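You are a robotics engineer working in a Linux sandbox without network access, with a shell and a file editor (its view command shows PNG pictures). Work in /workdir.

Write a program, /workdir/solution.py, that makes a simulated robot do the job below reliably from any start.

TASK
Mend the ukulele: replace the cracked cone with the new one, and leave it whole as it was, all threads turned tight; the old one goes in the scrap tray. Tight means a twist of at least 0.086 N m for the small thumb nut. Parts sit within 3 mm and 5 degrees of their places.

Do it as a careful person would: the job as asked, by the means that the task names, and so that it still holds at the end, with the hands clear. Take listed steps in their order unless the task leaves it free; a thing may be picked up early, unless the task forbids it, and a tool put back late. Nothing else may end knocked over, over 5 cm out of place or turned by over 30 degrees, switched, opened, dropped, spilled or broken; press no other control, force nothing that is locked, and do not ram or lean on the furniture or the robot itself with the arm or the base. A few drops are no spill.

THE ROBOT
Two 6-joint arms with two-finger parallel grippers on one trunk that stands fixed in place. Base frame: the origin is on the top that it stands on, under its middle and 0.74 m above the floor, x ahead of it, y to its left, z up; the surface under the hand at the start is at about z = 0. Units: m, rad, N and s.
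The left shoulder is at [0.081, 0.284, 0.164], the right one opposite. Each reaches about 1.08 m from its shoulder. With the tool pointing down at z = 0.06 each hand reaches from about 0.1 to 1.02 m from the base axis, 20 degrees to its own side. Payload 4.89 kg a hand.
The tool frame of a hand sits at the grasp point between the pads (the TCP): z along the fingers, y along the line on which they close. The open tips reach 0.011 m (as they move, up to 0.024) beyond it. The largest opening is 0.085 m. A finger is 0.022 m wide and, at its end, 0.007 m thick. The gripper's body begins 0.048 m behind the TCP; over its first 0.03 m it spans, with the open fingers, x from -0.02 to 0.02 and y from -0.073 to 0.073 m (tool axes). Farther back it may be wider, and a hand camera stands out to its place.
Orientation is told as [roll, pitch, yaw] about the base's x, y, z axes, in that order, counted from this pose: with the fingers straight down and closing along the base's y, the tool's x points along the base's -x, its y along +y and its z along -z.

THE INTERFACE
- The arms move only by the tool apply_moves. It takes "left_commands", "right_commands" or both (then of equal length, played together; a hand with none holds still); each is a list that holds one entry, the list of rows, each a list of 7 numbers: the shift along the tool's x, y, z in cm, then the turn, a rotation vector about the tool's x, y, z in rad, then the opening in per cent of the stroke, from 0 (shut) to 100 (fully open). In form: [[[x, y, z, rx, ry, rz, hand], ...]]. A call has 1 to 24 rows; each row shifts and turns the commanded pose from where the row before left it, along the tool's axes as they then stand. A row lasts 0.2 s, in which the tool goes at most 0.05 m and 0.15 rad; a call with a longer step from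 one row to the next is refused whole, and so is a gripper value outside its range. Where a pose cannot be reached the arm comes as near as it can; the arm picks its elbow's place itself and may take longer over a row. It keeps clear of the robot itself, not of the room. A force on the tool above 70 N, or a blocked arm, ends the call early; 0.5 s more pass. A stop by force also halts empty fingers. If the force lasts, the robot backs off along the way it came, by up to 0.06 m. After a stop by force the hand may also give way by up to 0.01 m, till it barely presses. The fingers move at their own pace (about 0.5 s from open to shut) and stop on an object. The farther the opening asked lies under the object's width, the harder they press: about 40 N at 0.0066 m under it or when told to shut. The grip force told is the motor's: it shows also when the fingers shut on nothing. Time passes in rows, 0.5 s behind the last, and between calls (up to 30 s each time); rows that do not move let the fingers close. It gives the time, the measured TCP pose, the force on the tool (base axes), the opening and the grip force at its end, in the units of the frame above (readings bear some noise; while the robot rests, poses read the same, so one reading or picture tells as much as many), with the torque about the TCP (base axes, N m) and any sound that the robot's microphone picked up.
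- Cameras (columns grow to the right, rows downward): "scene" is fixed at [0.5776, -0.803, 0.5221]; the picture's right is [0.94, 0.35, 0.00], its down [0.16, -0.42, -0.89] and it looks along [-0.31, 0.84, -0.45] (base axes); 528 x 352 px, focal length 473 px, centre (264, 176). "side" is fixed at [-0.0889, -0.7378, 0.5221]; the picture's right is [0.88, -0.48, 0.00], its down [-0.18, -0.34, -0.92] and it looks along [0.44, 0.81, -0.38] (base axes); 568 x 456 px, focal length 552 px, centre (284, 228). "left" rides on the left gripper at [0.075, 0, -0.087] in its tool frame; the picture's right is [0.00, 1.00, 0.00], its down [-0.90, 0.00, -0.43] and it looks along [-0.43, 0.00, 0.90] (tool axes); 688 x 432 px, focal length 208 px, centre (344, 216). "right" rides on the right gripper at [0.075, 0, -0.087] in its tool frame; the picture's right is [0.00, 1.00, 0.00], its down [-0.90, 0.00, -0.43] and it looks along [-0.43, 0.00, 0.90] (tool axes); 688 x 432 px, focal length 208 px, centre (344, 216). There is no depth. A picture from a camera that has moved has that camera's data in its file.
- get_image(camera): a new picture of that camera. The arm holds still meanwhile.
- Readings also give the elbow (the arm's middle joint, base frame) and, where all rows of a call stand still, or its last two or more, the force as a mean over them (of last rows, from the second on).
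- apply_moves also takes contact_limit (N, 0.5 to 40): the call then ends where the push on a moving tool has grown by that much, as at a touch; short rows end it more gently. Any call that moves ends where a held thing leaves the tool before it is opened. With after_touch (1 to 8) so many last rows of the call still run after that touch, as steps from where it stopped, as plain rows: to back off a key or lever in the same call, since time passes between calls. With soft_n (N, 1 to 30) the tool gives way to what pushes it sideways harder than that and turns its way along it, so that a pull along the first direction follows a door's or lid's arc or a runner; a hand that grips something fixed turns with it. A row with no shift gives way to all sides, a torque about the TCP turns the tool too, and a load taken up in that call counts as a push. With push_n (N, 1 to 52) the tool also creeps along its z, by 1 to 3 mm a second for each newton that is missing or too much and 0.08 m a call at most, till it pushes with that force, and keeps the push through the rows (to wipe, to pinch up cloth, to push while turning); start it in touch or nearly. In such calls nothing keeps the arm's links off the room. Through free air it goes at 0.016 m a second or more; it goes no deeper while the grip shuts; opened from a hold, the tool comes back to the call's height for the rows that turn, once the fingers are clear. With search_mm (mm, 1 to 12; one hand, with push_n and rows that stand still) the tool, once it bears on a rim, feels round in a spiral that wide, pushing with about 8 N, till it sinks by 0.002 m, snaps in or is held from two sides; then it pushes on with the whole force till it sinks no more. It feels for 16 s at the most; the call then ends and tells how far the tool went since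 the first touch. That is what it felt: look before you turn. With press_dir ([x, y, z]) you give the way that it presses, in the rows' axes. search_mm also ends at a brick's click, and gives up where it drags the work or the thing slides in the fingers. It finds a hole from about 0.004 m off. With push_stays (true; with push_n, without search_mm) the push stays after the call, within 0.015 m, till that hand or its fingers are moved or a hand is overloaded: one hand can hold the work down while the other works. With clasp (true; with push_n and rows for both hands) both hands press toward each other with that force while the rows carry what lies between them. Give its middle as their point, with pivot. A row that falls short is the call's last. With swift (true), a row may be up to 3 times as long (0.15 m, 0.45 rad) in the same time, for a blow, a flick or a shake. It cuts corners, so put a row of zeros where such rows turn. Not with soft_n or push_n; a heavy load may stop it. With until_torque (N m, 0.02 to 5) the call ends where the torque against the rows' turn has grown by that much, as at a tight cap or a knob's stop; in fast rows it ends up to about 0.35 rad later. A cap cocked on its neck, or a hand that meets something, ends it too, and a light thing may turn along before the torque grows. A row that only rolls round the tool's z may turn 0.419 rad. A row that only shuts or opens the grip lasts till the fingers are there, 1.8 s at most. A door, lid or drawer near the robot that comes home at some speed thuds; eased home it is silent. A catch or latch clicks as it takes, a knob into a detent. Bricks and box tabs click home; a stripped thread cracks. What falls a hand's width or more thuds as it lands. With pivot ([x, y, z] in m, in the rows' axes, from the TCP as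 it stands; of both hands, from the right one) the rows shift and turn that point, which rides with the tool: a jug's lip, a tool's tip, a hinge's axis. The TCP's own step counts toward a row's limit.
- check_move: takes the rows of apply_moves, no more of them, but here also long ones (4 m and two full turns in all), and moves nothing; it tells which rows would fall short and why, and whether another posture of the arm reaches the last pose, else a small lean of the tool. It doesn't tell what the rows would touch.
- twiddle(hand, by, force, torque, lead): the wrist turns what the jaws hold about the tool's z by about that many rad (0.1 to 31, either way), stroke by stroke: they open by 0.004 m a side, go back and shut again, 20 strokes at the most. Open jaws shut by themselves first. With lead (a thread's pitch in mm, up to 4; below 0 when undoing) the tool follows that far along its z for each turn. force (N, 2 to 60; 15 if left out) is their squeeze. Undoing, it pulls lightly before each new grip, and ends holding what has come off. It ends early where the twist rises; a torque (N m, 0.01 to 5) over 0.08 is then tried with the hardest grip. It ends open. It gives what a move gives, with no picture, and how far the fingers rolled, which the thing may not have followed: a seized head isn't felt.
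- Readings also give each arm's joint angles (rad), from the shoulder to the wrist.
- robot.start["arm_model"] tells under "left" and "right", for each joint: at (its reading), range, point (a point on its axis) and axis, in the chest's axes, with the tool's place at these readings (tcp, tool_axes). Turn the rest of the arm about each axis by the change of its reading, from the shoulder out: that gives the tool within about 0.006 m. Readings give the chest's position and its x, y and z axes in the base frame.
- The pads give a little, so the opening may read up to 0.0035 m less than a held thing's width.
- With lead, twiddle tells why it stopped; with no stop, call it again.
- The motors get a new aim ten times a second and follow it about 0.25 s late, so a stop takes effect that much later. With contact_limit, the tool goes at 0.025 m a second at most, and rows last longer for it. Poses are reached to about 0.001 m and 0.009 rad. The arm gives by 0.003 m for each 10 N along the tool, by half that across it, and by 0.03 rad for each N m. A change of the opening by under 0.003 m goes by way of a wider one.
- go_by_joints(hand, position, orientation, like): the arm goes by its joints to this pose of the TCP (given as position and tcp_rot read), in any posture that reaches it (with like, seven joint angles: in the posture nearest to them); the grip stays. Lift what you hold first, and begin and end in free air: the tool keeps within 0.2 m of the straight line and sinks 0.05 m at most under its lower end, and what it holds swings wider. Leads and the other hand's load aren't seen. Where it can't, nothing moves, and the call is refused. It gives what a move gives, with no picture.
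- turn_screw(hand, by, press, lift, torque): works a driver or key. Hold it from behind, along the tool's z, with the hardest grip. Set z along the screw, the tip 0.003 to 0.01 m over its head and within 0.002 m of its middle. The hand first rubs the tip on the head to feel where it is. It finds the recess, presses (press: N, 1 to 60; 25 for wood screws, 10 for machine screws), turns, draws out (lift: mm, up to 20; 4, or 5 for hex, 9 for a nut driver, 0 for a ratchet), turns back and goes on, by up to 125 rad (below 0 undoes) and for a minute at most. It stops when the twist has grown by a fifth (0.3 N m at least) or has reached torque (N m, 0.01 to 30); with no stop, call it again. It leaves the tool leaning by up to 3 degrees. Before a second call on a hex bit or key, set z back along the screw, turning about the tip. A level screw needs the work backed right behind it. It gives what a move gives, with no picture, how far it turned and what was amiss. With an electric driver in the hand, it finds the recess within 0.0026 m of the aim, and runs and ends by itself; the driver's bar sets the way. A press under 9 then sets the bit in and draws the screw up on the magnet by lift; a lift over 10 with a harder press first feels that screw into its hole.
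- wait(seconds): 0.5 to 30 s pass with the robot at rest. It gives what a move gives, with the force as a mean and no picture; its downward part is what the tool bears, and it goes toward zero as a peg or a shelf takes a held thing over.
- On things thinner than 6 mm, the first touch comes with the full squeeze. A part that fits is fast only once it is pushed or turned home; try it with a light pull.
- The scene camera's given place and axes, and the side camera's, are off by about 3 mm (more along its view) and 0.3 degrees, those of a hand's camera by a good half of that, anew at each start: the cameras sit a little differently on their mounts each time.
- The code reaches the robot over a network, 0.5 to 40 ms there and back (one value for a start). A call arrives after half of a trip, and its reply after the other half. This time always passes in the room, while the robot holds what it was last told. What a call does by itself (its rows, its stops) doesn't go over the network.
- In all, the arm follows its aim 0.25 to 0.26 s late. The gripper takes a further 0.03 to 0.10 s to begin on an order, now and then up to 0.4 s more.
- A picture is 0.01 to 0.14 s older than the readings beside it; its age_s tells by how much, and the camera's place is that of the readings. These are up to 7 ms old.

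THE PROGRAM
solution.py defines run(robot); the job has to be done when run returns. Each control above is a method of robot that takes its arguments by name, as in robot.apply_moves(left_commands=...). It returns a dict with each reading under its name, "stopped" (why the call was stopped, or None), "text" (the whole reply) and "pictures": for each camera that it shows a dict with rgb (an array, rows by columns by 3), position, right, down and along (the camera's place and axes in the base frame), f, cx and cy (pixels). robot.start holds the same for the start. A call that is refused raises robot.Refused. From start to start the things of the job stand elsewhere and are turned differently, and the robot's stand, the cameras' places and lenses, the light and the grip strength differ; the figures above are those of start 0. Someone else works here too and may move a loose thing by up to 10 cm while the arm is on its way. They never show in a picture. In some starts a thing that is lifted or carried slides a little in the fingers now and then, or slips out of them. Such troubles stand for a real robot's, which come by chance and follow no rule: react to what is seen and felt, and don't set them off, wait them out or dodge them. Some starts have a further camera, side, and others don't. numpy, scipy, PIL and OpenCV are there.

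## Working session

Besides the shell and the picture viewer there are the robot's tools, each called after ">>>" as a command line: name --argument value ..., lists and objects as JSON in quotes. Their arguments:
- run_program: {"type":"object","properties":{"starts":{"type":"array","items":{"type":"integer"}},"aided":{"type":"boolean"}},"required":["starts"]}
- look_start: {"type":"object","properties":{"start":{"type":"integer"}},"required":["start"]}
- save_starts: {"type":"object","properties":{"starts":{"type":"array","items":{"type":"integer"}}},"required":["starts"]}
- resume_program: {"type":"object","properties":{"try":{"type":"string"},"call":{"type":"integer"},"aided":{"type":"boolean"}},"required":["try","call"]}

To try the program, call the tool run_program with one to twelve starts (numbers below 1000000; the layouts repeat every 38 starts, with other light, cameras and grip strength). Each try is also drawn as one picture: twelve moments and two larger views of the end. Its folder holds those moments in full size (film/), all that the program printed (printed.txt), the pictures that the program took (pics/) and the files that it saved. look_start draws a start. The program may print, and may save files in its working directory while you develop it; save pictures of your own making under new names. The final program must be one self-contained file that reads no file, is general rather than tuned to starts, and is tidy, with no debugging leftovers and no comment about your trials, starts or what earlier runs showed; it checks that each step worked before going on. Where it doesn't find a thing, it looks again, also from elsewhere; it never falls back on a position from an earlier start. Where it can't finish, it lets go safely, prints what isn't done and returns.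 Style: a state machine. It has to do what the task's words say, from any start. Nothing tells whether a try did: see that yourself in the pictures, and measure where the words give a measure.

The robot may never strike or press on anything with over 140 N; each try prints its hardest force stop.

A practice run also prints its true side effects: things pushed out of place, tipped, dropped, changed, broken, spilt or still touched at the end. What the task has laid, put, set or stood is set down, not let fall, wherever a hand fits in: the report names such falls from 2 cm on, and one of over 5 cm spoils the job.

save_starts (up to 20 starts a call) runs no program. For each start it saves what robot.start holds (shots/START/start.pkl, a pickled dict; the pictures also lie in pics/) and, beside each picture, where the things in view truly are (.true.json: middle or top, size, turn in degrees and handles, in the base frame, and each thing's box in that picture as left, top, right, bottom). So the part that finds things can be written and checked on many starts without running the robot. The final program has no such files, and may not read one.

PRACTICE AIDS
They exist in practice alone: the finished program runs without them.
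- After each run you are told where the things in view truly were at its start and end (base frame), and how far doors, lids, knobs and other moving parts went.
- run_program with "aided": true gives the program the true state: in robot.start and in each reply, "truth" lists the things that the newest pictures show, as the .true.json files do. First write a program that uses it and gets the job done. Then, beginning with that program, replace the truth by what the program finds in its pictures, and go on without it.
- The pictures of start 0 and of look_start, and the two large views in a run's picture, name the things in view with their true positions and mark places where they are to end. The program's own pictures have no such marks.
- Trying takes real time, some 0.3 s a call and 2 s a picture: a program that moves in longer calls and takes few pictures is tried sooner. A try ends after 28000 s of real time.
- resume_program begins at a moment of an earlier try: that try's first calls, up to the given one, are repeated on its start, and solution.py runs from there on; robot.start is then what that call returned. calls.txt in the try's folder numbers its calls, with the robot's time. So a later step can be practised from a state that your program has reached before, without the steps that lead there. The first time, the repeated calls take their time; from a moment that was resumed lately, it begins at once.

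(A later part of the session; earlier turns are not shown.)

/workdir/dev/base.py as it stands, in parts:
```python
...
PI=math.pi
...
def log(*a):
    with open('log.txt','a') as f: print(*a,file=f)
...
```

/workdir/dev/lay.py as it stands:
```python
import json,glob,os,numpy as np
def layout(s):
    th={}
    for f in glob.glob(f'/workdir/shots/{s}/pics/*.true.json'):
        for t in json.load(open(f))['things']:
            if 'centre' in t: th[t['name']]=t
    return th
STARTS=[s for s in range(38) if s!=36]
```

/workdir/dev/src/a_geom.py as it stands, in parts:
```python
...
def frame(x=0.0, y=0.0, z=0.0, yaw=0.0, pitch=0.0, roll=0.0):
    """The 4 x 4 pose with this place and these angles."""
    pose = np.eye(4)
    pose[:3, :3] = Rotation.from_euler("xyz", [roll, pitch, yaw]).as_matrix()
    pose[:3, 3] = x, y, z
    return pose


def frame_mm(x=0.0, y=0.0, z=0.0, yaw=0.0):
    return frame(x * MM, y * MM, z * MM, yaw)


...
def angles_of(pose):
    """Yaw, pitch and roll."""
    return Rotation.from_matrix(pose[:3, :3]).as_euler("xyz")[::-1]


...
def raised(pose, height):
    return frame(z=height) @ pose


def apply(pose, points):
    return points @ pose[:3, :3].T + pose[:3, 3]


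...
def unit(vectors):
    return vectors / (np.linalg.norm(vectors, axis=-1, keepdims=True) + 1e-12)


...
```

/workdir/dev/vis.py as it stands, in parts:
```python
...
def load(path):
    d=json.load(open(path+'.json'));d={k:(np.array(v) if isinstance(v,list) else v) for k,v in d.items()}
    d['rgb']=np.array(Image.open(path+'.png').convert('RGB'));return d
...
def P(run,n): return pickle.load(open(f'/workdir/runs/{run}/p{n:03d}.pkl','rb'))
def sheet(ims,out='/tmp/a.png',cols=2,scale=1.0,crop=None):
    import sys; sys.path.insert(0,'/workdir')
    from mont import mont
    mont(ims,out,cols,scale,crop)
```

View /tmp/a.png

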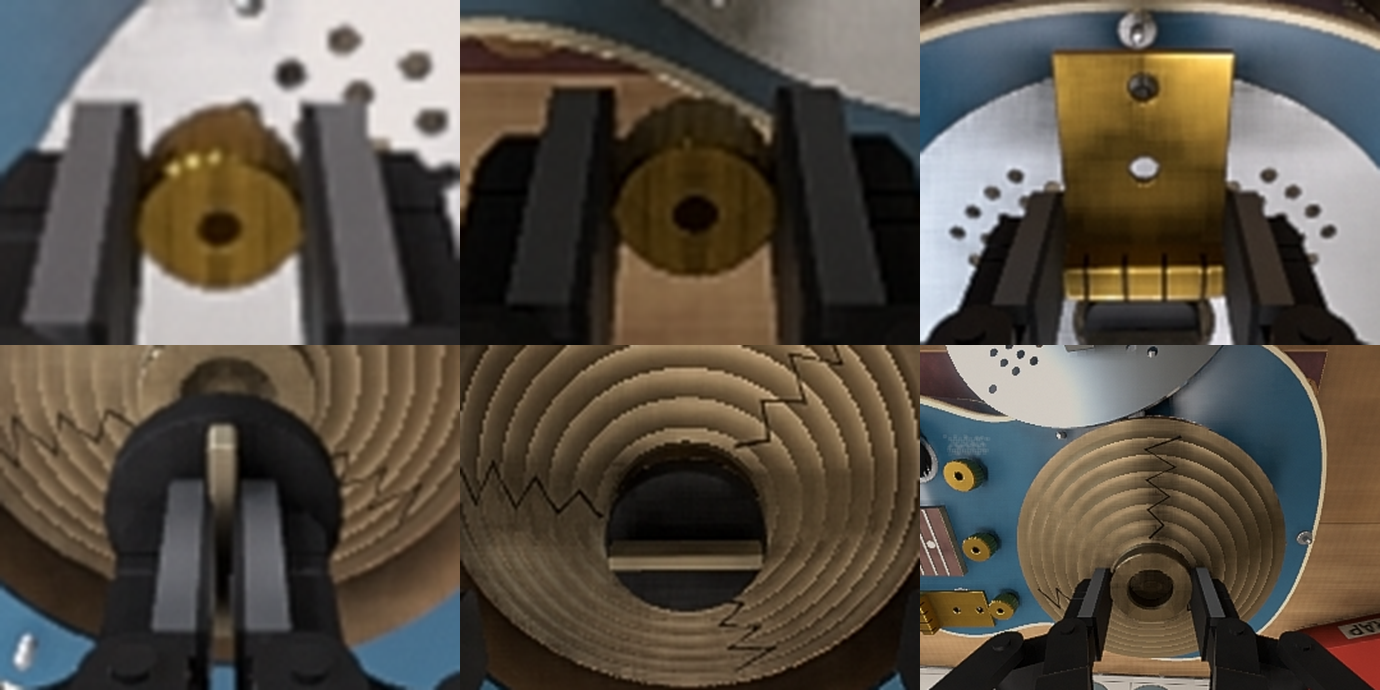

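```bash
cd /workdir; cat > dev/src/b_vision.py <<'EOF'


# ---------------------------------------------------------------- pictures

def ramp(value, low, high):
    return np.clip((value - low) / (high - low), 0.0, 1.0)


def finger_reach(gap):
    """How far the finger tips reach beyond the TCP at this opening."""
    return float(np.interp(gap, [0.017, 0.025, 0.039, 0.051, 0.085],
                           [0.0243, 0.0239, 0.0227, 0.0208, 0.0108]))


def shades_of(rgb):
    """Maps that are about 1 higher on things of one colour than around them."""
    rgb = rgb.astype(np.float32)
    red, green, blue = rgb[..., 0], rgb[..., 1], rgb[..., 2]
    peak = rgb.max(axis=2)
    level = peak + 12
    light = np.log(rgb.mean(axis=2) + 10) / 0.7
    red_lead, green_lead = (red - green) / level, (green - blue) / level
    return {
        "blue": ramp(blue - red, -30, 60),
        "brass": ramp(green_lead, 0.26, 0.40) * ramp(red_lead, 0.45, 0.35),
        "grey": ramp((peak - rgb.min(axis=2)) / level, 0.33, 0.15),
        "red": ramp(red_lead, 0.33, 0.50),
        "wood": ramp(abs(red_lead - 0.20), 0.12, 0.09) * ramp(abs(green_lead - 0.23), 0.11, 0.08),
        "light": light,
        "dark": -light,
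    }


class View:
    """A hand camera's picture, with the pose that the hand had."""

    def __init__(self, picture, hand, mount, gap):
        self.shades = shades_of(picture["rgb"])
        self.focal = float(picture["f"])
        self.middle = np.array([picture["cx"], picture["cy"]], float) - 0.5
        self.hand = hand
        self.set_mount(mount)
        self.shades["seen"] = self._past_fingers(gap)

    def set_mount(self, mount):
        self.to_camera = inverse(self.hand @ mount)

    def _past_fingers(self, gap):
        """1 where the gripper does not hide the room."""
        seen = np.ones(self.shades["light"].shape, np.float32)
        tip, inner = -finger_reach(gap) / MM, gap / 2 / MM
        sections = [(11.5, inner - 0.3, inner + 8.5, tip - 0.5),       # half width, from y, to y, z
                    (12.0, inner - 0.3, inner + 10, tip + 18),
                    (15.0, inner - 0.3, inner + 24, tip + 36),
                    (20.0, 4.0, inner / 2 + 50, 40.0),
                    (20.0, -10.0, 80.0, 50.0),
                    (30.0, -10.0, 80.0, 80.0)]
        for side in (1, -1):
            corners = [[(x, side * y, z) for x in (-wide, wide) for y in (near, far)]
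                       for wide, near, far, z in sections]
            for lower, upper in zip(corners, corners[1:]):
                pixels = self.project(apply(self.hand, np.array(lower + upper) * MM))
                cv2.fillConvexPoly(seen, cv2.convexHull(np.round(pixels).astype(np.int32)), 0.0)
        return seen

    def project(self, points):
        local = apply(self.to_camera, points)
        return self.middle + self.focal * local[..., :2] / np.maximum(local[..., 2:], 0.005)

    def sample(self, shade, pixels):
        """A shade at these pixels, which come in rows and columns."""
        image = self.shades[shade] if isinstance(shade, str) else shade
        return cv2.remap(image, pixels.astype(np.float32), None, cv2.INTER_LINEAR)

    def flatten(self, shade, grid, height):
        """A shade as it lies on a level plane, seen from above."""
        return self.sample(shade, self.project(np.dstack([grid, np.full(grid.shape[:2], height)])))

    def trace(self, pose, points, tangents):
        """The pixels of a thing's edge points and their outward directions in the picture."""
        pixels = self.project(apply(pose, points))
        along = unit(self.project(apply(pose, points + 0.1 * MM * tangents)) - pixels)
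        return pixels, np.stack([-along[:, 1], along[:, 0]], axis=1)


def grid_round(centre, half, cell):
    steps = np.arange(-round(half / cell), round(half / cell) + 1) * cell
    return np.dstack(np.meshgrid(centre[0] + steps, centre[1] + steps, indexing="ij"))


# ---------------------------------------------------------------- shapes (given in mm)

def ring(radius, z, x=0.0, y=0.0, count=32):
    turn = np.arange(count) * 2 * PI / count
    return np.stack([x + radius * np.cos(turn), y + radius * np.sin(turn), np.full(count, z)], 1)


def drum(radius, bottom, top, count=32):
    return np.vstack([ring(radius, bottom, count=count), ring(radius, top, count=count)])


def block(xs, ys, zs):
    return np.array([(x, y, z) for x in xs for y in ys for z in zs], float)


class Lines:
    """Closed edges on a thing's top. Going along each, the shade is high on the left."""

    def __init__(self, shade, *loops):
        self.shade = shade
        self.points = np.vstack(loops) * MM
        self.tangents = unit(np.vstack([np.roll(p, -1, 0) - np.roll(p, 1, 0) for p in loops]))

    def edges(self, view, pose):
        return self.points, self.tangents


class Solids:
    """Convex bodies of one shade, whose joint silhouette is the edge."""

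    def __init__(self, shade, *bodies):
        self.shade = shade
        self.bodies = [body * MM for body in bodies]

    def edges(self, view, pose):
        shadows = [view.project(apply(pose, body)).astype(np.float32) for body in self.bodies]
        orders = [cv2.convexHull(s, clockwise=True, returnPoints=False).ravel() for s in shadows]
        hulls = [shadow[order] for shadow, order in zip(shadows, orders)]
        points, tangents = [], []
        for body, order, hull in zip(self.bodies, orders, hulls):
            sides = np.roll(hull, -1, 0) - hull
            lengths = np.linalg.norm(sides, axis=1) + 1e-9
            ends = np.cumsum(lengths)
            run = (np.arange(64) + 0.5) * ends[-1] / 64
            side = np.searchsorted(ends, run)
            share = (1 - (ends[side] - run) / lengths[side])[:, None]
            corners, steps = body[order], np.roll(body[order], -1, 0) - body[order]
            bare = [all(cv2.pointPolygonTest(other, (float(u), float(v)), True) < -0.3
                        for other in hulls if other is not hull)
                    for u, v in hull[side] + share * sides[side]]
            points.append((corners[side] + share * steps[side])[bare])
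            tangents.append(unit(steps[side])[bare])
        return np.vstack(points), np.vstack(tangents)


class Shape:
    """What a thing looks like: its edges, and its plan view for the first rough search."""

    def __init__(self, plan, *groups):
        self.plan = plan * MM
        self.groups = groups

    def scores(self, view, poses, slack=1.25):
        """For each of some nearby poses, the share of the edges in view that show there."""
        poses = np.asarray(poses)
        middle = poses[np.argmin(((poses - poses.mean(axis=0)) ** 2).sum(axis=(1, 2)))]
        total = 0.0
        for group in self.groups:
            points, tangents = group.edges(view, middle)
            outward = view.trace(middle, points, tangents)[1] * slack
            pixels = view.project(points @ poses[:, :3, :3].transpose(0, 2, 1) + poses[:, None, :3, 3])
            inner, outer = pixels - outward, pixels + outward
            seen = view.sample("seen", inner) * view.sample("seen", outer)
            drop = view.sample(group.shade, inner) - view.sample(group.shade, outer)
            total += (seen * ramp(drop, 0.1, 0.5)).sum(1) / np.maximum(seen.sum(1), len(points) / 4)
        return total / len(self.groups)

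    def score(self, view, pose):
        return float(self.scores(view, [pose])[0])

    def match(self, view, pose, reach):
        """Looks for each edge within reach pixels. Gives a function: how far a pose misses them."""
        steps = np.arange(-reach - 2, reach + 2.01, 0.5)
        between = steps[:-1] + 0.25
        found = []
        for group in self.groups:
            points, tangents = group.edges(view, pose)
            pixels, outward = view.trace(pose, points, tangents)
            across = pixels[:, None] + steps[:, None] * outward[:, None]
            fall = -np.diff(view.sample(group.shade, across), axis=1)
            steep = cv2.blur(fall, (3, 1)) * (abs(between) <= reach) * (1 - abs(between) / (4 * reach))
            near = abs(between - between[steep.argmax(axis=1), None]) <= 1.01
            mass = np.maximum(fall, 0) ** 2 * near
            offset = (mass * between).sum(1) / (mass.sum(1) + 1e-9)
            edge = pixels + offset[:, None] * outward
            seen = view.sample("seen", edge[:, None] + np.array([[-1.5], [1.5]]) * outward[:, None])
            found.append((points, edge, outward, ramp((fall * near).sum(1), 0.2, 0.6) * seen.min(1)))
        points, edge, outward, weight = (np.concatenate(column) for column in zip(*found))
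        return lambda at: weight * ((view.project(apply(at, points)) - edge) * outward).sum(1)

    def spots(self, view, centre, half, level, yaws, count):
        """The likeliest poses for the thing standing at this level, by its plan view."""
        size = np.linalg.norm(self.plan[:, :2], axis=1).max()
        cell = min(size / 6, 4 * MM)
        grid = grid_round(centre, half + size, cell)
        height = level + self.plan[0, 2]
        seen = view.flatten("seen", grid, height)
        shade = view.flatten(self.groups[0].shade, grid, height)
        shade = np.where(seen > 0.99, shade - np.median(shade), 0).astype(np.float32)
        radius = round(size / cell) + 5
        answers = []
        for yaw in yaws:
            inside = np.zeros((2 * radius + 1,) * 2, np.float32)
            corners = apply(frame(yaw=yaw), self.plan)[:, 1::-1] / cell + radius
            cv2.fillPoly(inside, [np.round(corners).astype(np.int32)], 1.0)
            core = cv2.erode(inside, np.ones((3, 3)))
            band = cv2.dilate(inside, np.ones((9, 9))) - cv2.dilate(inside, np.ones((3, 3)))
            kernel = core / core.sum() - band / band.sum()
            answers.append(cv2.filter2D(shade, -1, kernel, borderType=cv2.BORDER_CONSTANT))
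        best, turn = np.max(answers, axis=0), np.argmax(answers, axis=0)
        best[np.linalg.norm(grid - centre[:2], axis=2) > half] = 0
        poses = []
        while len(poses) < count and best.max() > 0.12:
            at = np.unravel_index(best.argmax(), best.shape)
            poses.append(frame(*grid[at], level, yaws[turn[at]]))
            best[np.linalg.norm(grid - grid[at], axis=2) < size] = 0
        return poses


# ---------------------------------------------------------------- fitting

def shifts(values):
    """Poses for rows of x, y, z, yaw, pitch, roll."""
    poses = np.tile(np.eye(4), (len(values), 1, 1))
    poses[:, :3, :3] = Rotation.from_euler("xyz", values[:, :2:-1]).as_matrix()
    poses[:, :3, 3] = values[:, :3]
    return poses


def scan(views, shape, pose, spread, pivot=None, counts=9, slack=2.0):
    """The best pose on a grid of shifts and turns about the pivot, up to spread each way."""
    pivot = pose if pivot is None else pivot
    axes = [np.linspace(-s, s, n) if s else [0.0] for s, n in zip(spread, np.broadcast_to(counts, 6))]
    values = np.stack(np.meshgrid(*axes, indexing="ij"), axis=-1).reshape(-1, 6)
    poses = pivot @ shifts(values) @ inverse(pivot) @ pose
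    scores = sum(shape.scores(view, poses, slack) + shape.scores(view, poses, slack / 2) for view in views)
    return poses[np.argmax(scores - 0.02 * ((values / (np.array(spread) + 1e-9)) ** 2).sum(1))]


def fit(views, shape, pose, spread, pivot=None, reaches=(3.0, 2.0, 1.5)):
    """Draws a nearly right pose onto the edges in the pictures. Gives the pose and its score."""
    pivot = pose if pivot is None else pivot
    spread = np.array(spread, float)
    free = np.flatnonzero(spread)
    rest = inverse(pivot) @ pose

    def moved(values):
        change = np.zeros(6)
        change[free] = values * spread[free]
        return pivot @ frame(*change) @ rest

    def misses(values):
        at = moved(values)
        return np.concatenate([match(at) for match in matches] + [0.5 * values])

    values = np.zeros(len(free))
    for reach in reaches:
        matches = [shape.match(view, moved(values), reach) for view in views]
        values = least_squares(misses, values, loss="cauchy", f_scale=reach / 4, max_nfev=12).x
    pose = moved(values)
    return pose, float(np.mean([shape.score(view, pose) for view in views]))


def calibrate(views, shape, pose, mount):
    """Finds where the camera truly sits on its hand, from several views of one level thing."""
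    spread = np.array([3 * MM] * 3 + [0.01] * 3 + [10 * MM, 10 * MM, 0.05])

    def unpack(values):
        change = values * spread
        seat = mount @ frame(*change[:6])
        for view in views:
            view.set_mount(seat)
        return seat, pose @ frame(change[6], change[7], 0.0, change[8])

    def misses(values):
        at = unpack(values)[1]
        return np.concatenate([match(at) for match in matches] + [0.5 * values])

    values = np.zeros(9)
    for reach in (8.0, 5.0, 3.0, 2.0, 1.5):
        matches = [shape.match(view, unpack(values)[1], reach) for view in views]
        values = least_squares(misses, values, loss="cauchy", f_scale=reach / 4, max_nfev=15).x
    mount, pose = unpack(values)
    return mount, pose, min(shape.score(view, pose) for view in views)
EOF
cat > dev/vt.py <<'EOF'
import sys,glob,pickle; sys.path.insert(0,'/workdir/dev')
for f in sorted(glob.glob('/workdir/dev/src/[a-c]_*.py')): exec(compile(open(f).read(),f,'exec'))
from vis import P,sheet,save,Image
import lay
NOM=np.eye(4);NOM[:3,:3]=np.diag(TOOL_AXES)@np.array([[0,1,0],[-.9026,0,-.4305],[-.4305,0,.9026]]).T;NOM[:3,3]=[-.075,0,.087]
def handof(p):
    if 'hand' in p: return p['hand']
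    H=np.eye(4);H[:3,:3]=p['R']@np.diag(TOOL_AXES);H[:3,3]=p['tcp'];return H
def mountof(x):
    D=np.eye(4);D[:3,:3]=Rotation.from_rotvec(x[3:6]).as_matrix();D[:3,3]=x[:3];return NOM@D
def V(p,mount=None):
    v=View(p,handof(p),p.get('mount',NOM) if mount is None else mount,p['gap']);v.rgb=p['rgb'];v.p=p;return v
def fmt(T): return f"{(T[:3,3]*1000).round(2).tolist()} {np.degrees(angles_of(T)).round(2).tolist()}"
def draw(v,items,box=None,k=4,mask=True,size=None,shade=None):
    px=[(v.trace(T,*g.edges(v,T))) for sh,T in items for g in sh.groups]
    if box is None:
        a=np.vstack([p for p,_ in px]);c=(a.max(0)+a.min(0))/2;r=max((a.max(0)-a.min(0))/[4,3])*.5+5;box=[int(c[0]-4*r),int(c[1]-3*r),int(c[0]+4*r),int(c[1]+3*r)]
    if size: k=size/(box[2]-box[0])
    im=v.rgb.copy() if shade is None else np.dstack([(np.clip(v.shades[shade],0,1)*255).astype(np.uint8)]*3)
    if mask: im[v.shades['seen']<.5,1]//=2;im[v.shades['seen']<.5,2]|=64
    im=np.array(Image.fromarray(im).crop(box).resize((int((box[2]-box[0])*k),int((box[3]-box[1])*k)),Image.BICUBIC))
    for p,n in px:
        for q,m in zip((p+.5-box[:2])*k,n):
            cv2.line(im,tuple(int(t) for t in np.clip(q,-999,9999)),tuple(int(t) for t in np.clip(q+m*3,-999,9999)),(0,255,0));cv2.circle(im,tuple(int(t) for t in np.clip(q,-999,9999)),1,(255,0,0),-1)
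    return im
EOF
cat > /tmp/outl.py <<'EOF'
exec(open('/workdir/dev/vt.py').read())
med=np.load('/tmp/med.npy')[0];b=shades_of(med)['blue']
th=np.radians(np.arange(0,181,3));R=[]
for t in th:
    rs=np.arange(175,50,-.25);x=-rs*np.sin(t);y=-50+rs*np.cos(t)
    v=cv2.remap(b,np.float32((y+225)/.25)[None],np.float32((x+130)/.25)[None],1)[0];R.append(rs[np.argmax(v>.55)])
R=np.array(R);print(R.round(0))
R[:3]=[155,155,155.3];R[-3:]=[155.5,155.2,155]
def outline(R,z=0):
    r=np.r_[R,R[-2:0:-1]];t=np.radians(np.arange(120)*3);return np.c_[-r*np.sin(t),-50+r*np.cos(t),np.full(120,z)]
data=[]
for s,ctr,cs,x in pickle.load(open('/tmp/cals0.pkl','rb')): data+=[(V(c,mountof(x)),frame(*ctr,.073)) for c in cs]
z=0
for it in range(4):
    sh=Shape(outline(R),Lines('blue',outline(R,z)));A=[];B=[];W=[]
    for v,T in data:
        m=sh.match(v,T,2.);e=m(T);pts=sh.groups[0].points;px,n=v.trace(T,pts,sh.groups[0].tangents)
        w=abs(m(T)-m(raised(T,.001)))/(abs(((v.project(apply(raised(T,.001),pts))-px)*n).sum(1))+1e-9)
        dr=((v.project(apply(T,outline(R+1,z)*MM))-px)*n).sum(1);dz=((v.project(apply(T,outline(R,z+1)*MM))-px)*n).sum(1)
        for i in np.flatnonzero(w>.8):
            a=np.zeros(62);a[min(i,120-i)]=dr[i];a[61]=dz[i];A.append(a);B.append(-e[i]/w[i])
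    A=np.array(A);B=np.array(B);D=np.diff(np.r_[np.eye(62)[[3,2,1]],np.eye(62)[:61],np.eye(62)[[59,58,57]]],4,axis=0)
    r=least_squares(lambda d:np.r_[A@d-B,D@(np.r_[R,0]+d)*.15],np.zeros(62),loss='cauchy',f_scale=.3);R=R+r.x[:61];z+=r.x[61];print(len(B),np.median(abs(r.fun)),z)
print(R.round(1).tolist());print((abs(A[:,:61])>0).sum(0))
sheet([draw(v,[(sh,T)],[44,0,644,432],1.15) for v,T in data[:2]]+[draw(V(P('006_start0',n)),[],[44,0,644,432],1.15) for n in (13,30)])
EOF
python /tmp/outl.py
```

```text
[175. 175. 175. 157. 158. 158. 158. 159. 159. 159. 159. 158. 156. 155.
 153. 150. 147. 144. 140. 136. 132. 127. 122. 117. 112. 107. 102.  97.
  92.  88.  86.  83. 175. 175.  78.  78.  78.  79.  80.  82.  84.  88.
  93. 100. 109. 119. 128. 135. 141. 146. 150. 153. 155. 156. 157. 157.
 157.  86.  86.  85.  85.]
5902 0.20251784440264614 -0.2406815873601653
6117 0.24802787927761544 -0.25800998696016286
6205 0.24618545840879197 -0.2559177272263057
6201 0.2489987225133063 -0.2577839183639221
[156.5, 156.7, 157.1, 157.6, 158.0, 158.5, 159.0, 159.5, 159.7, 159.8, 159.5, 158.6, 157.3, 155.5, 153.3, 150.6, 147.6, 144.3, 140.5, 136.5, 132.2, 127.6, 122.9, 118.0, 113.0, 107.9, 102.8, 97.8, 93.3, 89.5, 86.3, 83.7, 81.7, 80.3, 79.4, 78.8, 78.8, 79.4, 80.4, 82.2, 84.7, 88.5, 93.7, 100.9, 109.6, 119.1, 128.0, 135.4, 141.4, 146.4, 150.4, 153.4, 155.2, 156.5, 157.3, 157.7, 157.7, 157.6, 157.4, 157.2, 157.1]
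[  0   0   2 151 143 142 142 123 123 123  81  80  80  81  80 107 159 160
 160 161 161 160 172 163 160 160 164 173 173 136 112  46  33  60  96 121
 118 120 120 123 123 120 120 119  79  72  78  79  81  97  99  65  66  79
  80  79  79  17   0   0   0]
```

View /tmp/a.png

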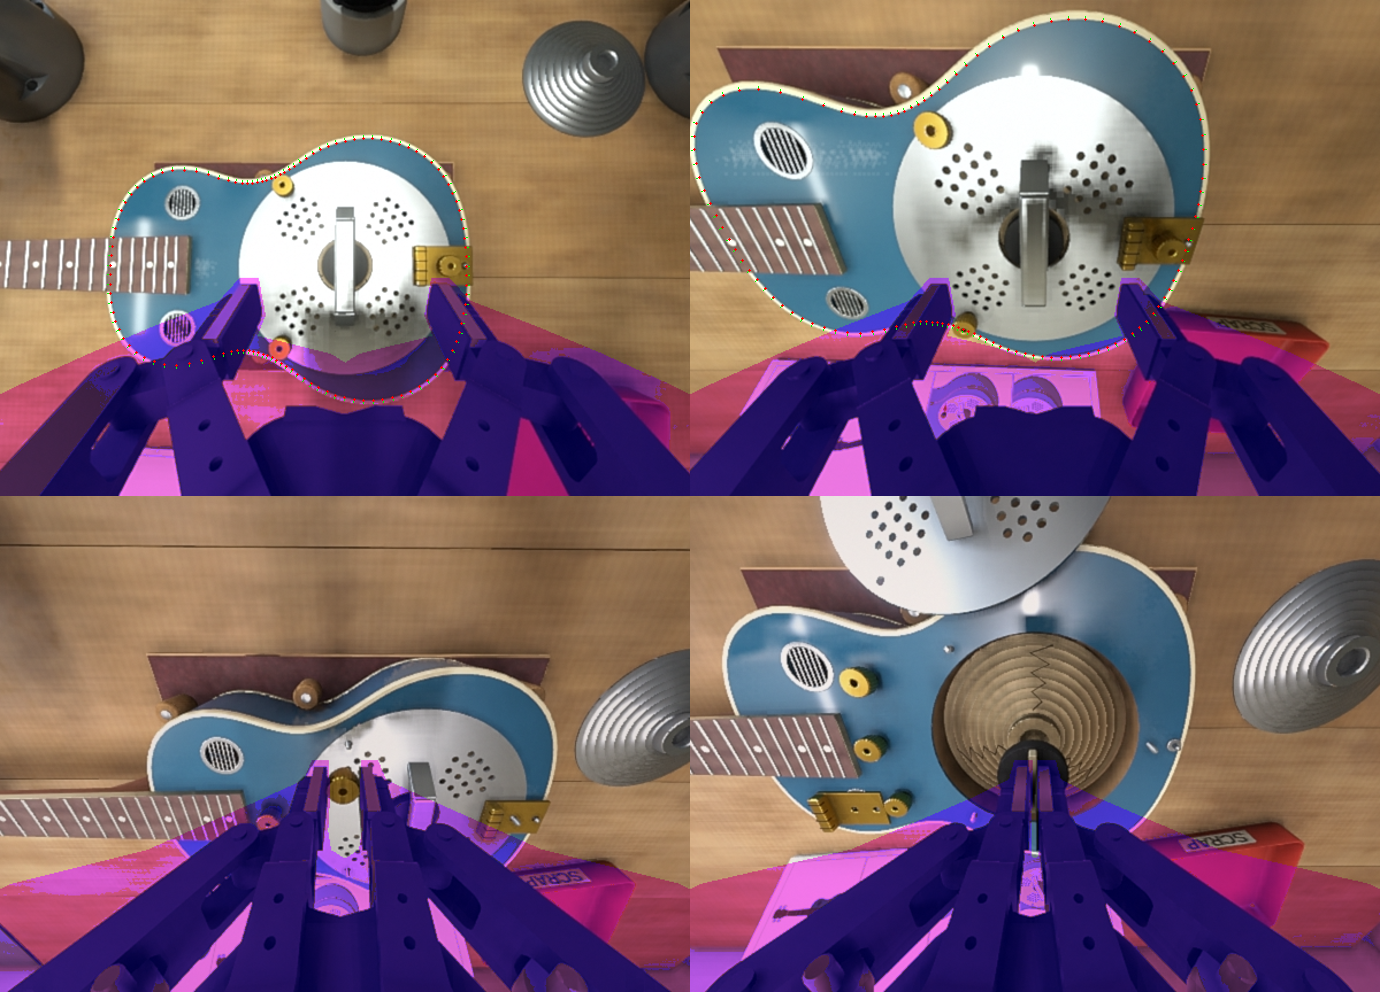

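```bash
cd /workdir; python - <<'EOF'
import re
s=open('dev/src/b_vision.py').read()
s=s.replace("""                    (15.0, inner - 0.3, inner + 24, tip + 36),
                    (20.0, 4.0, inner / 2 + 50, 40.0),
                    (20.0, -10.0, 80.0, 50.0),
                    (30.0, -10.0, 80.0, 80.0)]""","""                    (14.0, inner - 0.3, inner + 24, tip + 36),
                    (16.0, inner / 2 - 2, inner / 2 + 50, 45.0),
                    (22.0, -10.0, 60.0, 55.0),
                    (30.0, -10.0, 60.0, 80.0)]""")
open('dev/src/b_vision.py','w').write(s)
EOF
cat > dev/src/c_shapes.py <<'EOF'


# ---------------------------------------------------------------- the things (mm)

# The ukulele's frame lies on its top, over the middle of the well, with the neck toward -y.
TOP_HEIGHT = 73 * MM
BODY_RADII = [      # the edge of the painted top round (0, -50), from the tail on, every 3 degrees
    156.5, 156.7, 157.1, 157.6, 158.0, 158.5, 159.0, 159.5, 159.7, 159.8, 159.5, 158.6, 157.3,
    155.5, 153.3, 150.6, 147.6, 144.3, 140.5, 136.5, 132.2, 127.6, 122.9, 118.0, 113.0, 107.9,
    102.8, 97.8, 93.3, 89.5, 86.3, 83.7, 81.7, 80.3, 79.4, 78.8, 78.8, 79.4, 80.4, 82.2, 84.7,
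    88.5, 93.7, 100.9, 109.6, 119.1, 128.0, 135.4, 141.4, 146.4, 150.4, 153.4, 155.2, 156.5,
    157.3, 157.7, 157.7, 157.6, 157.4, 157.2, 157.1]


def body_outline():
    radii = np.array(BODY_RADII + BODY_RADII[-2:0:-1])
    turn = np.radians(3 * np.arange(len(radii)))
    return np.stack([-radii * np.sin(turn), radii * np.cos(turn) - 50, np.full(len(radii), -0.25)], 1)


def plate_holes():
    """The four fields of sound holes in the cover plate."""
    return [ring(2.3, 2.0, radius * math.cos(turn), radius * math.sin(turn), count=6)
            for radius, count in ((40, 3), (50, 4), (60, 5), (69, 4))
            for quarter in range(4)
            for turn in (quarter + 0.5) * PI / 2 + (np.arange(count) - (count - 1) / 2) * 9.6 / radius]


def oblong(half_x, half_y, z):
    return np.array([(half_x, -half_y, z), (half_x, half_y, z), (-half_x, half_y, z), (-half_x, -half_y, z)], float)


BODY = Shape(body_outline(), Lines("blue", body_outline()))
OPEN_BODY = Shape(body_outline(), Lines("blue", body_outline(), ring(76, 0, count=72)[::-1]))
PLATE = Shape(ring(92, 2), Lines("grey", ring(92, 2, count=72)), Lines("dark", *plate_holes()))
EOF
cat > /tmp/t1.py <<'EOF'
exec(open('/workdir/dev/vt.py').read())
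import time
HOLES=Shape(ring(92,2),Lines('dark',*plate_holes()))
BOTH=Shape(ring(92,2),Lines('blue',body_outline()),Lines('dark',*plate_holes()))
E={}
for s,ctr,cs,x in pickle.load(open('/tmp/cals0.pkl','rb')):
    T0=frame(*ctr,.073);o=f"{s:2d}{cs[0]['side'][0]}"
    for name,sh in (('body',BODY),('both',BOTH)):
        vs=[V(c) for c in cs];t=time.time()
        if name=='body':
            T=BODY.spots(vs[0],np.array([.35,0]),.3,.073,np.arange(36)*PI/18,1)[0];T=fit(vs[:1],BODY,T,[.01,.01,0,.1,0,0],reaches=(6,4,2))[0]
            m,T,sc=calibrate(vs,sh,T,NOM)
        else: m,T,sc=calibrate(vs,sh,T,m)
        # single-view errors
        e=[]
        for v in vs:
            F=fit([v],BODY,T0,[.005,.005,0,.03,0,0])[0];e.append(np.r_[(F-T0)[:2,3]*1000,angles_of(F)[0]*100])
        G=fit(vs[1:2],HOLES,T0,[.005,.005,0,.03,0,0])[0]
        E.setdefault(name,[]).append(e)
        o+=f" | {name} {((T-T0)[:2,3]*1000).round(2)} {angles_of(T)[0]*1000:.1f} sc{sc:.2f} dm{((m-mountof(x))[:3,3]*1000).round(1)} h{((G-T0)[:2,3]*1000).round(2)} {time.time()-t:.1f}s"
    print(o)
for k,e in E.items(): print(k,np.mean(e,0).round(2).tolist(),np.std(e,0).round(2).tolist())
EOF
python /tmp/t1.py
```

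```text
 3l | body [ 0.01 -0.07] 2.4 sc0.82 dm[ 0.  -0.2  0.2] h[ 0.01 -0.05] 0.3s | both [-0.04 -0.04] 2.8 sc0.91 dm[-0.  -0.1  0.2] h[-0.03  0.02] 0.1s
 3r | body [ 0.11 -0.01] -1.5 sc0.80 dm[0.  0.1 0. ] h[ 0.02 -0.05] 0.3s | both [0.07 0.02] 0.3 sc0.89 dm[-0.   0.2 -0. ] h[-0.02  0.01] 0.1s
13l | body [-0.11 -0.  ] 4.3 sc0.82 dm[-0.3 -0.   0.1] h[-0.18  0.32] 0.3s | both [-0.06  0.01] 3.9 sc0.90 dm[-0.1 -0.2  0.1] h[-0.12  0.25] 0.1s
13r | body [0.05 0.01] 0.9 sc0.82 dm[ 0.3  0.2 -0.1] h[-0.01 -0.18] 0.2s | both [ 0.04 -0.  ] 1.0 sc0.91 dm[ 0.3  0.3 -0.1] h[ 0.01 -0.11] 0.1s
19l | body [0.01 0.01] 6.1 sc0.81 dm[-0.2  0.4 -0.1] h[-0.25  0.14] 0.2s | both [-0.03  0.05] 4.8 sc0.91 dm[-0.1  0.4 -0.1] h[-0.28  0.12] 0.1s
19r | body [0.01 0.03] -5.6 sc0.83 dm[-0.3 -0.3 -0.3] h[-0.14 -0.11] 0.3s | both [-0.01  0.04] -5.7 sc0.91 dm[-0.2 -0.2 -0.2] h[-0.11 -0.1 ] 0.1s
22l | body [-0.   -0.24] -0.8 sc0.82 dm[ 0.1 -0.1  0.2] h[ 0.03 -0.47] 0.3s | both [-0.04 -0.15] -1.2 sc0.91 dm[0.1 0.3 0.2] h[-0.02 -0.25] 0.1s
22r | body [-0.08  0.08] 1.9 sc0.76 dm[-1.4 -0.8  0.2] h[-0.09 -0.19] 0.3s | both [-0.06  0.02] 3.6 sc0.87 dm[-1.5 -0.6  0.1] h[-0.09 -0.05] 0.2s
24l | body [0.03 0.04] -0.1 sc0.81 dm[-0.  -0.3  0.1] h[-0.08  0.17] 0.3s | both [0.01 0.14] 0.7 sc0.89 dm[-0.1 -0.2  0. ] h[-0.16  0.24] 0.1s
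24r | body [0.01 0.04] -0.5 sc0.81 dm[ 0.  -0.5 -0.1] h[ 0.07 -0.14] 0.3s | both [0.   0.05] 0.3 sc0.90 dm[ 0.  -0.2 -0.1] h[ 0.03 -0.05] 0.1s
25l | body [ 0.08 -0.1 ] -1.3 sc0.83 dm[ 0.1 -0.1 -0.1] h[ 0.01 -0.18] 0.2s | both [ 0.02 -0.09] -0.4 sc0.92 dm[ 0.2 -0.1  0. ] h[ 0.09 -0.15] 0.1s
25r | body [ 0.08 -0.05] -0.5 sc0.83 dm[-0.2 -0.4 -0.7] h[-0.13 -0.2 ] 0.2s | both [ 0.05 -0.02] -0.3 sc0.91 dm[-0.1 -0.4 -0.5] h[ 0.01 -0.18] 0.1s
26l | body [-0.16  0.06] 2.0 sc0.80 dm[-0.6  0.1 -0.1] h[-0.18 -0.02] 0.3s | both [-0.17  0.02] 3.4 sc0.90 dm[-0.5  0.  -0. ] h[-0.15 -0.05] 0.2s
26r | body [-0.04  0.19] 1.9 sc0.80 dm[-0.8  0.  -0.9] h[-0.03  0.17] 0.3s | both [0.02 0.08] -1.8 sc0.90 dm[-0.4  0.1 -0.8] h[0.14 0.15] 0.1s
27l | body [0.05 0.01] -1.8 sc0.78 dm[-0.2 -0.4  0.2] h[-0.03 -0.2 ] 0.3s | both [0.09 0.02] -2.5 sc0.89 dm[-0.2 -0.3  0.2] h[ 0.01 -0.15] 0.2s
27r | body [-0.06  0.01] 4.2 sc0.81 dm[-0.5 -0.1 -0.2] h[-0.04 -0.1 ] 0.2s | both [-0.04 -0.04] 5.2 sc0.90 dm[-0.4 -0.2 -0.2] h[ 0.01 -0.12] 0.1s
29l | body [-0.01  0.04] -3.2 sc0.81 dm[-0.3 -0.4  0. ] h[-0.   -0.15] 0.2s | both [-0.06  0.07] -3.9 sc0.90 dm[-0.1 -0.1  0.1] h[ 0.05 -0.  ] 0.1s
29r | body [ 0.01 -0.01] -2.1 sc0.79 dm[-0.6 -0.3 -0.1] h[-0.07 -0.12] 0.2s | both [ 0.02 -0.05] -2.2 sc0.89 dm[-0.3 -0.2 -0. ] h[-0.01 -0.05] 0.1s
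37l | body [ 0.03 -0.04] 3.0 sc0.83 dm[-0.1  0.2 -0.2] h[ 0.02 -0.12] 0.2s | both [ 0.04 -0.05] 3.4 sc0.92 dm[ 0.   0.3 -0.1] h[ 0.06 -0.06] 0.1s
37r | body [-0.05 -0.08] 2.2 sc0.83 dm[ 0.1  0.4 -0.3] h[-0.17  0.02] 0.2s | both [-0.05 -0.03] 2.8 sc0.91 dm[ 0.1  0.2 -0.1] h[-0.1  -0.01] 0.1s
body [[0.2, -0.02, -0.02], [-0.04, -0.01, 0.07], [0.01, 0.02, 0.03], [-0.02, 0.04, 0.09], [0.01, -0.09, -0.01]] [[0.26, 0.14, 0.31], [0.11, 0.15, 0.26], [0.1, 0.09, 0.31], [0.11, 0.16, 0.27], [0.15, 0.11, 0.3]]
both [[0.2, -0.02, -0.01], [-0.04, 0.0, 0.08], [0.03, 0.01, 0.04], [-0.04, 0.03, 0.08], [-0.0, -0.1, 0.0]] [[0.26, 0.15, 0.33], [0.11, 0.14, 0.28], [0.12, 0.08, 0.32], [0.12, 0.14, 0.3], [0.14, 0.15, 0.31]]
```

```bash
cd /workdir; cat > /tmp/t2.py <<'EOF'
exec(open('/workdir/dev/vt.py').read())
M={};VS={};U={}
for s in (0,1,14):
    ctr=lay.layout(s)['cover plate']['centre'][:2];r=f'006_start{s}'
    vs=[V(P(r,n)) for n in (25,26,27,28)];T=frame(*ctr,.073);T=scan(vs[:1],OPEN_BODY,T,[.008,.008,0,.03,0,0])
    m,T,sc=calibrate(vs,OPEN_BODY,T,NOM);M[s]=m;print(s,fmt(T),sc)
    for n in range(1,42):
        v=VS[s,n]=V(P(r,n),m);sh=OPEN_BODY if n>22 else BODY
        if n in(23,24,37,38): continue
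        U[s,n],sc=fit([v],sh,scan([v],sh,T,[.008,.008,0,.03,0,0]),[.005,.005,0,.03,0,0])
pickle.dump((M,U),open('/tmp/m006.pkl','wb'))
def dims(make,p0,data,free_pose=None,prior=2.):
    p=np.array(p0,float)
    for it in range(5):
        A=[];B=[]
        sh=make(p);Ts=[(fit([v],sh,T,free_pose)[0] if free_pose else T) for v,T in data]
        def cost(q): return -np.mean([make(q).scores(v,[T],s)[0] for (v,_),T in zip(data,Ts) for s in (.5,1.)])
        for k in range(len(p)):
            ds=np.linspace(-1,1,9)*(1.5 if it<2 else .6);cs=np.array([cost(p+np.eye(len(p))[k]*d) for d in ds]);w=np.exp(-(cs-cs.min())/.01);p[k]+=(w*ds).sum()/w.sum()
    print(p.round(2),cost(p));return make(p),Ts
cal=[(V(c,mountof(x)),frame(*ctr,.073)) for s,ctr,cs,x in pickle.load(open('/tmp/cals0.pkl','rb'))[:8] for c in cs]
ims=[]
d=[(v,T@frame_mm(sx*66,-52,2)) for v,T in cal[:20] for sx in(-1,1)]
mk=lambda p:Shape(ring(9,8),Solids('brass',drum(p[0],p[1],p[2]),drum(p[3],0,p[1])),Lines('dark',ring(p[4],p[2],count=12)))
sh,Ts=dims(mk,[9,4,15,6,2],d);ims+=[draw(d[k][0],[(sh,Ts[k])],size=340) for k in (2,5,6,9)]
d=[(VS[s,n],U[s,n]@frame_mm(0,84,2)) for s in M for n in (6,7,10,11,14,15)]
mk=lambda p:Shape(ring(9,8),Solids('brass',block((-p[0],p[0]),(p[1],p[2]),(0,3)),block((-p[0],p[0]),(p[1],p[3]),(0,p[4]))))
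sh,Ts=dims(mk,[17,-25.5,25.5,-18.5,12],d);ims+=[draw(d[k][0],[(sh,Ts[k])],size=340) for k in (1,4,5,11)]
d=[(VS[s,n],U[s,n]@frame_mm(0,0,-7)) for s in M for n in (25,26,27,28)]
mk=lambda p:Shape(ring(9,8),Solids('dark',drum(p[0],p[1],p[2])),Solids('light',block((-p[3],p[3]),(-p[4],p[4]),(p[2],p[5]))))
sh,Ts=dims(mk,[20,6,12,18,2,22],d,[.002,.002,0,.05,0,0]);ims+=[draw(d[k][0],[(sh,Ts[k])],size=340) for k in (0,1,2,7)]
d=[(V(P(f'008_start{s}',n),mountof(x)),frame(*lay.layout(s)['new cone']['centre'][:2])) for s,ctr,cs,x in pickle.load(open('/tmp/cals0.pkl','rb'))[1::2] for n in (14,15,16)]
mk=lambda p:Shape(ring(9,8),Solids('grey',np.vstack([ring(p[0],0,count=64),ring(p[0],p[1],count=64),ring(20,27)])))
sh,Ts=dims(mk,[74,1],d,[.002,.002,0,0,0,0]);ims+=[draw(d[k][0],[(sh,Ts[k])],size=340) for k in (0,2,4,5)]
print([((T-T0)[:2,3]*1000).round(1).tolist() for T,(v,T0) in zip(Ts,d)])
sheet(ims,cols=4)
EOF
time python /tmp/t2.py
```

```text
0 [306.26, -18.32, 73.0] [0.04, 0.0, 0.0] 0.8067344427108765
1 [354.59, 32.53, 73.0] [0.74, 0.0, 0.0] 0.8825169205665588
14 [305.0, -17.58, 73.0] [0.66, 0.0, 0.0] 0.7022180557250977
[ 7.45  6.19 15.08  4.96  2.27] -0.71830285
[ 16.01 -24.64  24.56 -17.84  11.42] -0.69510525
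[20.1   6.02 13.06 17.78  1.95 21.25] -0.83721143
[74.06  1.05] -0.877906
[[-0.8, 0.3], [-0.6, -0.5], [-0.5, -0.4], [-0.8, -0.9], [-0.1, -0.9], [-0.2, -0.5], [0.2, 0.1], [-0.2, -0.5], [-0.3, -0.3], [1.3, -0.7], [0.5, -1.6], [0.3, -0.9], [-0.2, -1.5], [-0.2, -1.2], [-0.2, -0.7], [0.7, -1.3], [0.2, -1.1], [0.1, -0.7], [-0.9, -1.3], [-0.6, -1.6], [-0.2, -1.0], [-0.1, -1.6], [-0.3, -0.8], [-0.6, -0.4], [0.0, -0.5], [-0.3, -1.6], [-0.4, -1.1], [0.5, -1.5], [0.1, -1.1], [1.0, -0.8]]
real	0m48.514s
user	0m45.516s
sys	0m3.232s
```

View /tmp/a.png

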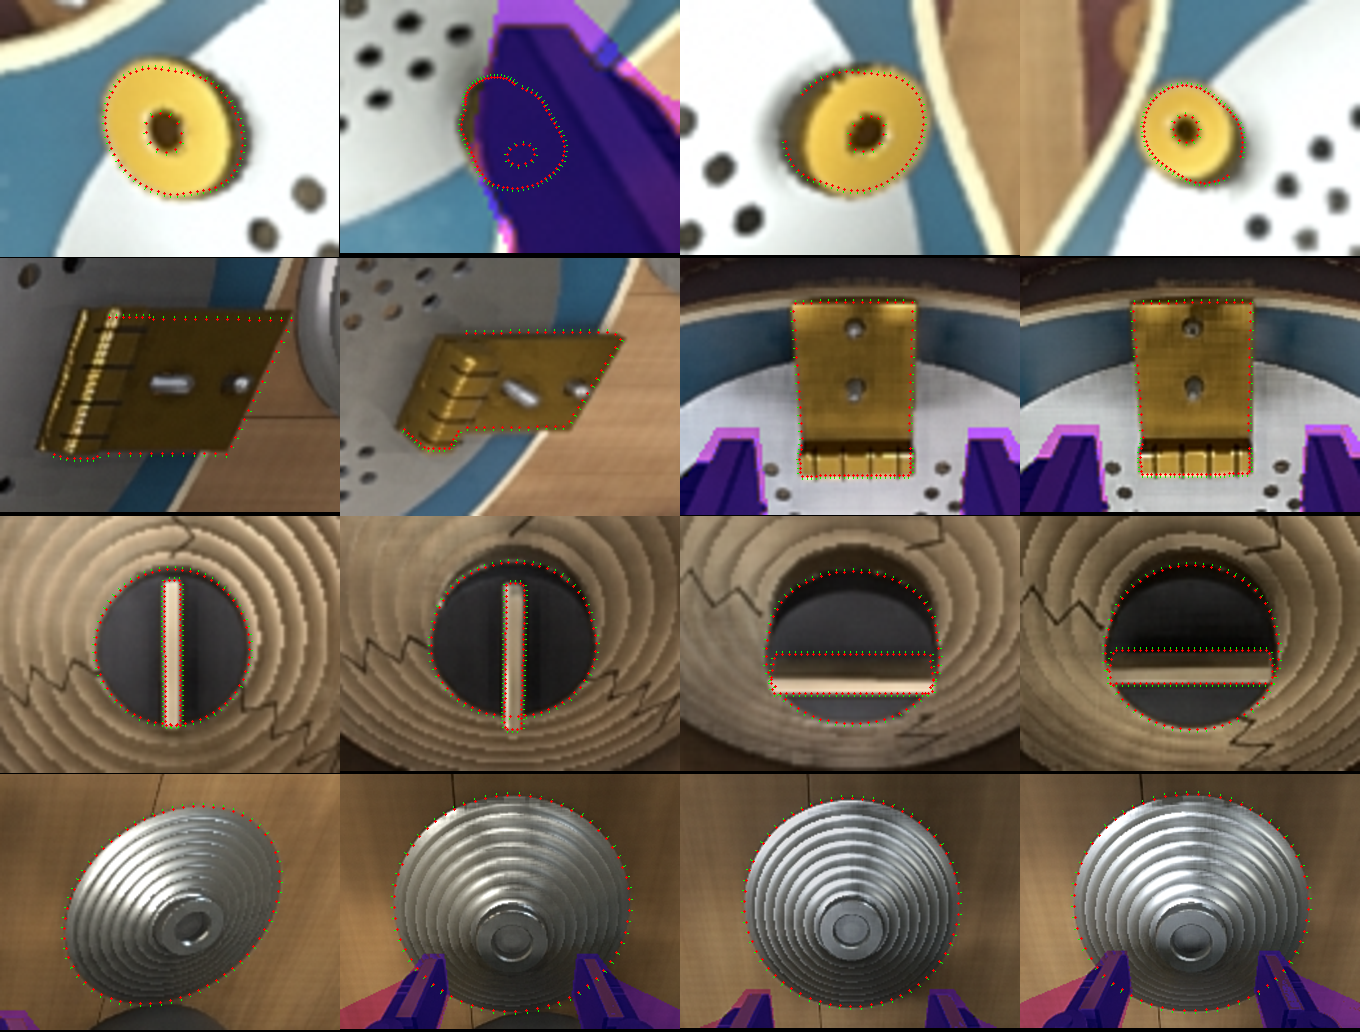

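```bash
cd /workdir; python - <<'EOF'
s=open('dev/src/b_vision.py').read()
a=s.index("        steps = np.arange(-reach - 2");b=s.index("        points, edge, outward, weight = (")
s=s[:a]+"""        steps = np.arange(-reach - 3.25, reach + 3.26, 0.5)
        between = steps[3:-4] + 0.25
        window = (abs(between) <= reach) * (1 - abs(between) / (4 * reach))
        found = []
        for group in self.groups:
            points, tangents = group.edges(view, pose)
            pixels, outward = view.trace(pose, points, tangents)
            across = pixels[:, None] + steps[:, None] * outward[:, None]
            shade = view.sample(group.shade, across)
            right_way = ramp(shade[:, :-7] - shade[:, 7:], 0.15, 0.5)
            change = np.linalg.norm(np.diff(view.sample("rgb", across), axis=1), axis=2)[:, 3:-3]
            best = (cv2.blur(change, (3, 1)) * right_way * window).argmax(axis=1)
            mass = change ** 2 * (abs(between - between[best, None]) <= 1.01)
            edge = pixels + ((mass * between).sum(1) / (mass.sum(1) + 1e-9))[:, None] * outward
            seen = view.sample("seen", edge[:, None] + np.array([[-1.5], [1.5]]) * outward[:, None])
            found.append((points, edge, outward, right_way[np.arange(len(best)), best] * seen.min(1)))
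"""+s[b:]
s=s.replace("""    return {
        "blue\"""","""    return {
        "rgb": rgb,
        "blue\"""")
s=s.replace("""ramp(green_lead, 0.26, 0.40) * ramp(red_lead, 0.45, 0.35)""","""ramp(green_lead, 0.18, 0.40) * ramp(red_lead, 0.45, 0.35)""")
s=s.replace("""0.33, 0.15),""","""0.38, 0.18),""")
s=s.replace("""        image = self.shades[shade] if isinstance(shade, str) else shade
        return cv2.remap(image, pixels""","""        return cv2.remap(self.shades[shade], pixels""")
open('dev/src/b_vision.py','w').write(s)
s=open('/tmp/t2.py').read()
a=s.index("def dims");b=s.index("cal=[")
s=s[:a]+'''def dims(make,p0,data,free_pose=None,prior=2.):
    p=np.array(p0,float)
    for it in range(4):
        sh=make(p);Ts=[(fit([v],sh,T,free_pose)[0] if free_pose else T) for v,T in data]
        E=[];J=[]
        for (v,_),T in zip(data,Ts):
            m=sh.match(v,T,2.);pts,edge,out,w=[c.cell_contents for c in m.__closure__ if True and isinstance(c.cell_contents,np.ndarray)][:0] or (None,)*4
            d=dict(zip(m.__code__.co_freevars,[c.cell_contents for c in m.__closure__]));e=m(T);row=[]
            for k in range(len(p)):
                q=np.vstack([g.edges(v,T)[0] for g in make(p+np.eye(len(p))[k]*.02).groups])
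                if len(q)!=len(e): break
                row.append(np.clip((d['weight']*((v.project(apply(T,q))-d['edge'])*d['outward']).sum(1)-e)/.02,-3,3))
            else: E.append(e);J.append(np.array(row).T)
        E=np.concatenate(E);J=np.vstack(J);p=p+least_squares(lambda x:np.r_[E+J@x,x*.5],p*0,loss='cauchy',f_scale=.4).x
    print(p.round(2),np.median(abs(E[E!=0])).round(2),np.mean([sh.score(v,T) for (v,_),T in zip(data,Ts)]).round(2));return make(p),Ts
'''+s[b:]
open('/tmp/t2.py','w').write(s)
EOF
python /tmp/outl.py | tail -5 | head -2; python /tmp/t1.py | tail -2; time python /tmp/t2.py
```

```text
[154.9, 155.8, 157.1, 157.7, 158.1, 158.6, 159.1, 159.6, 159.8, 159.9, 159.5, 158.7, 157.4, 155.5, 153.3, 150.7, 147.7, 144.3, 140.6, 136.6, 132.3, 127.8, 123.0, 118.1, 113.1, 108.0, 102.9, 97.9, 93.4, 89.5, 86.3, 83.7, 81.7, 80.3, 79.4, 79.0, 79.0, 79.5, 80.6, 82.4, 84.8, 88.6, 93.9, 101.1, 110.0, 119.4, 128.2, 135.5, 141.4, 146.4, 150.4, 153.2, 155.2, 156.4, 157.3, 157.6, 157.2, 156.2, 155.1, 154.3, 154.1]
[  4   0  20 189 180 180 180 161 160 158  81  80  83 100 101 132 180 180
body [[0.01, 0.03, -0.02], [-0.02, -0.0, 0.01], [-0.03, 0.0, 0.09], [-0.06, 0.03, 0.09], [0.01, -0.03, 0.05]] [[0.16, 0.15, 0.31], [0.11, 0.15, 0.29], [0.1, 0.09, 0.33], [0.11, 0.15, 0.28], [0.12, 0.13, 0.3]]
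both [[0.09, 0.02, -0.05], [-0.02, 0.02, 0.01], [0.0, 0.02, 0.05], [-0.07, 0.04, 0.09], [-0.03, 0.06, 0.02]] [[0.14, 0.12, 0.32], [0.12, 0.14, 0.29], [0.12, 0.08, 0.32], [0.13, 0.14, 0.3], [0.11, 0.12, 0.29]]
0 [306.19, -18.44, 73.0] [0.11, 0.0, 0.0] 0.8260570764541626
1 [354.61, 32.44, 73.0] [0.73, 0.0, 0.0] 0.8750686645507812
14 [304.85, -17.67, 73.0] [0.6, 0.0, 0.0] 0.6994544267654419
[ 8.49  6.65 14.74  5.39  2.33] 0.26 0.75
[ 16.71 -25.12  24.04 -17.16  11.3 ] 0.51 0.86
[19.86  5.49 13.68 17.74  1.94 21.34] 0.18 0.87
[74.07  1.93] 0.11 0.95
[[-1.4, 0.6], [-0.5, -0.1], [-0.4, -0.3], [-1.4, 0.1], [-0.4, -0.0], [-0.2, 0.1], [0.6, 0.3], [-0.2, -0.2], [-0.4, -0.1], [0.5, -0.5], [0.4, -1.1], [0.2, -0.5], [-0.2, -0.7], [-0.2, -0.4], [-0.1, -0.3], [0.6, -0.6], [0.3, -0.7], [0.1, -0.3], [-1.3, -0.6], [-0.5, -1.0], [-0.0, -0.7], [-0.4, -0.3], [0.1, -0.1], [-0.1, -0.1], [-0.2, 0.1], [-0.2, -0.9], [-0.3, -0.6], [0.4, 0.3], [0.6, 0.0], [0.7, -0.1]]
real	0m17.481s
user	0m14.675s
sys	0m3.212s
```

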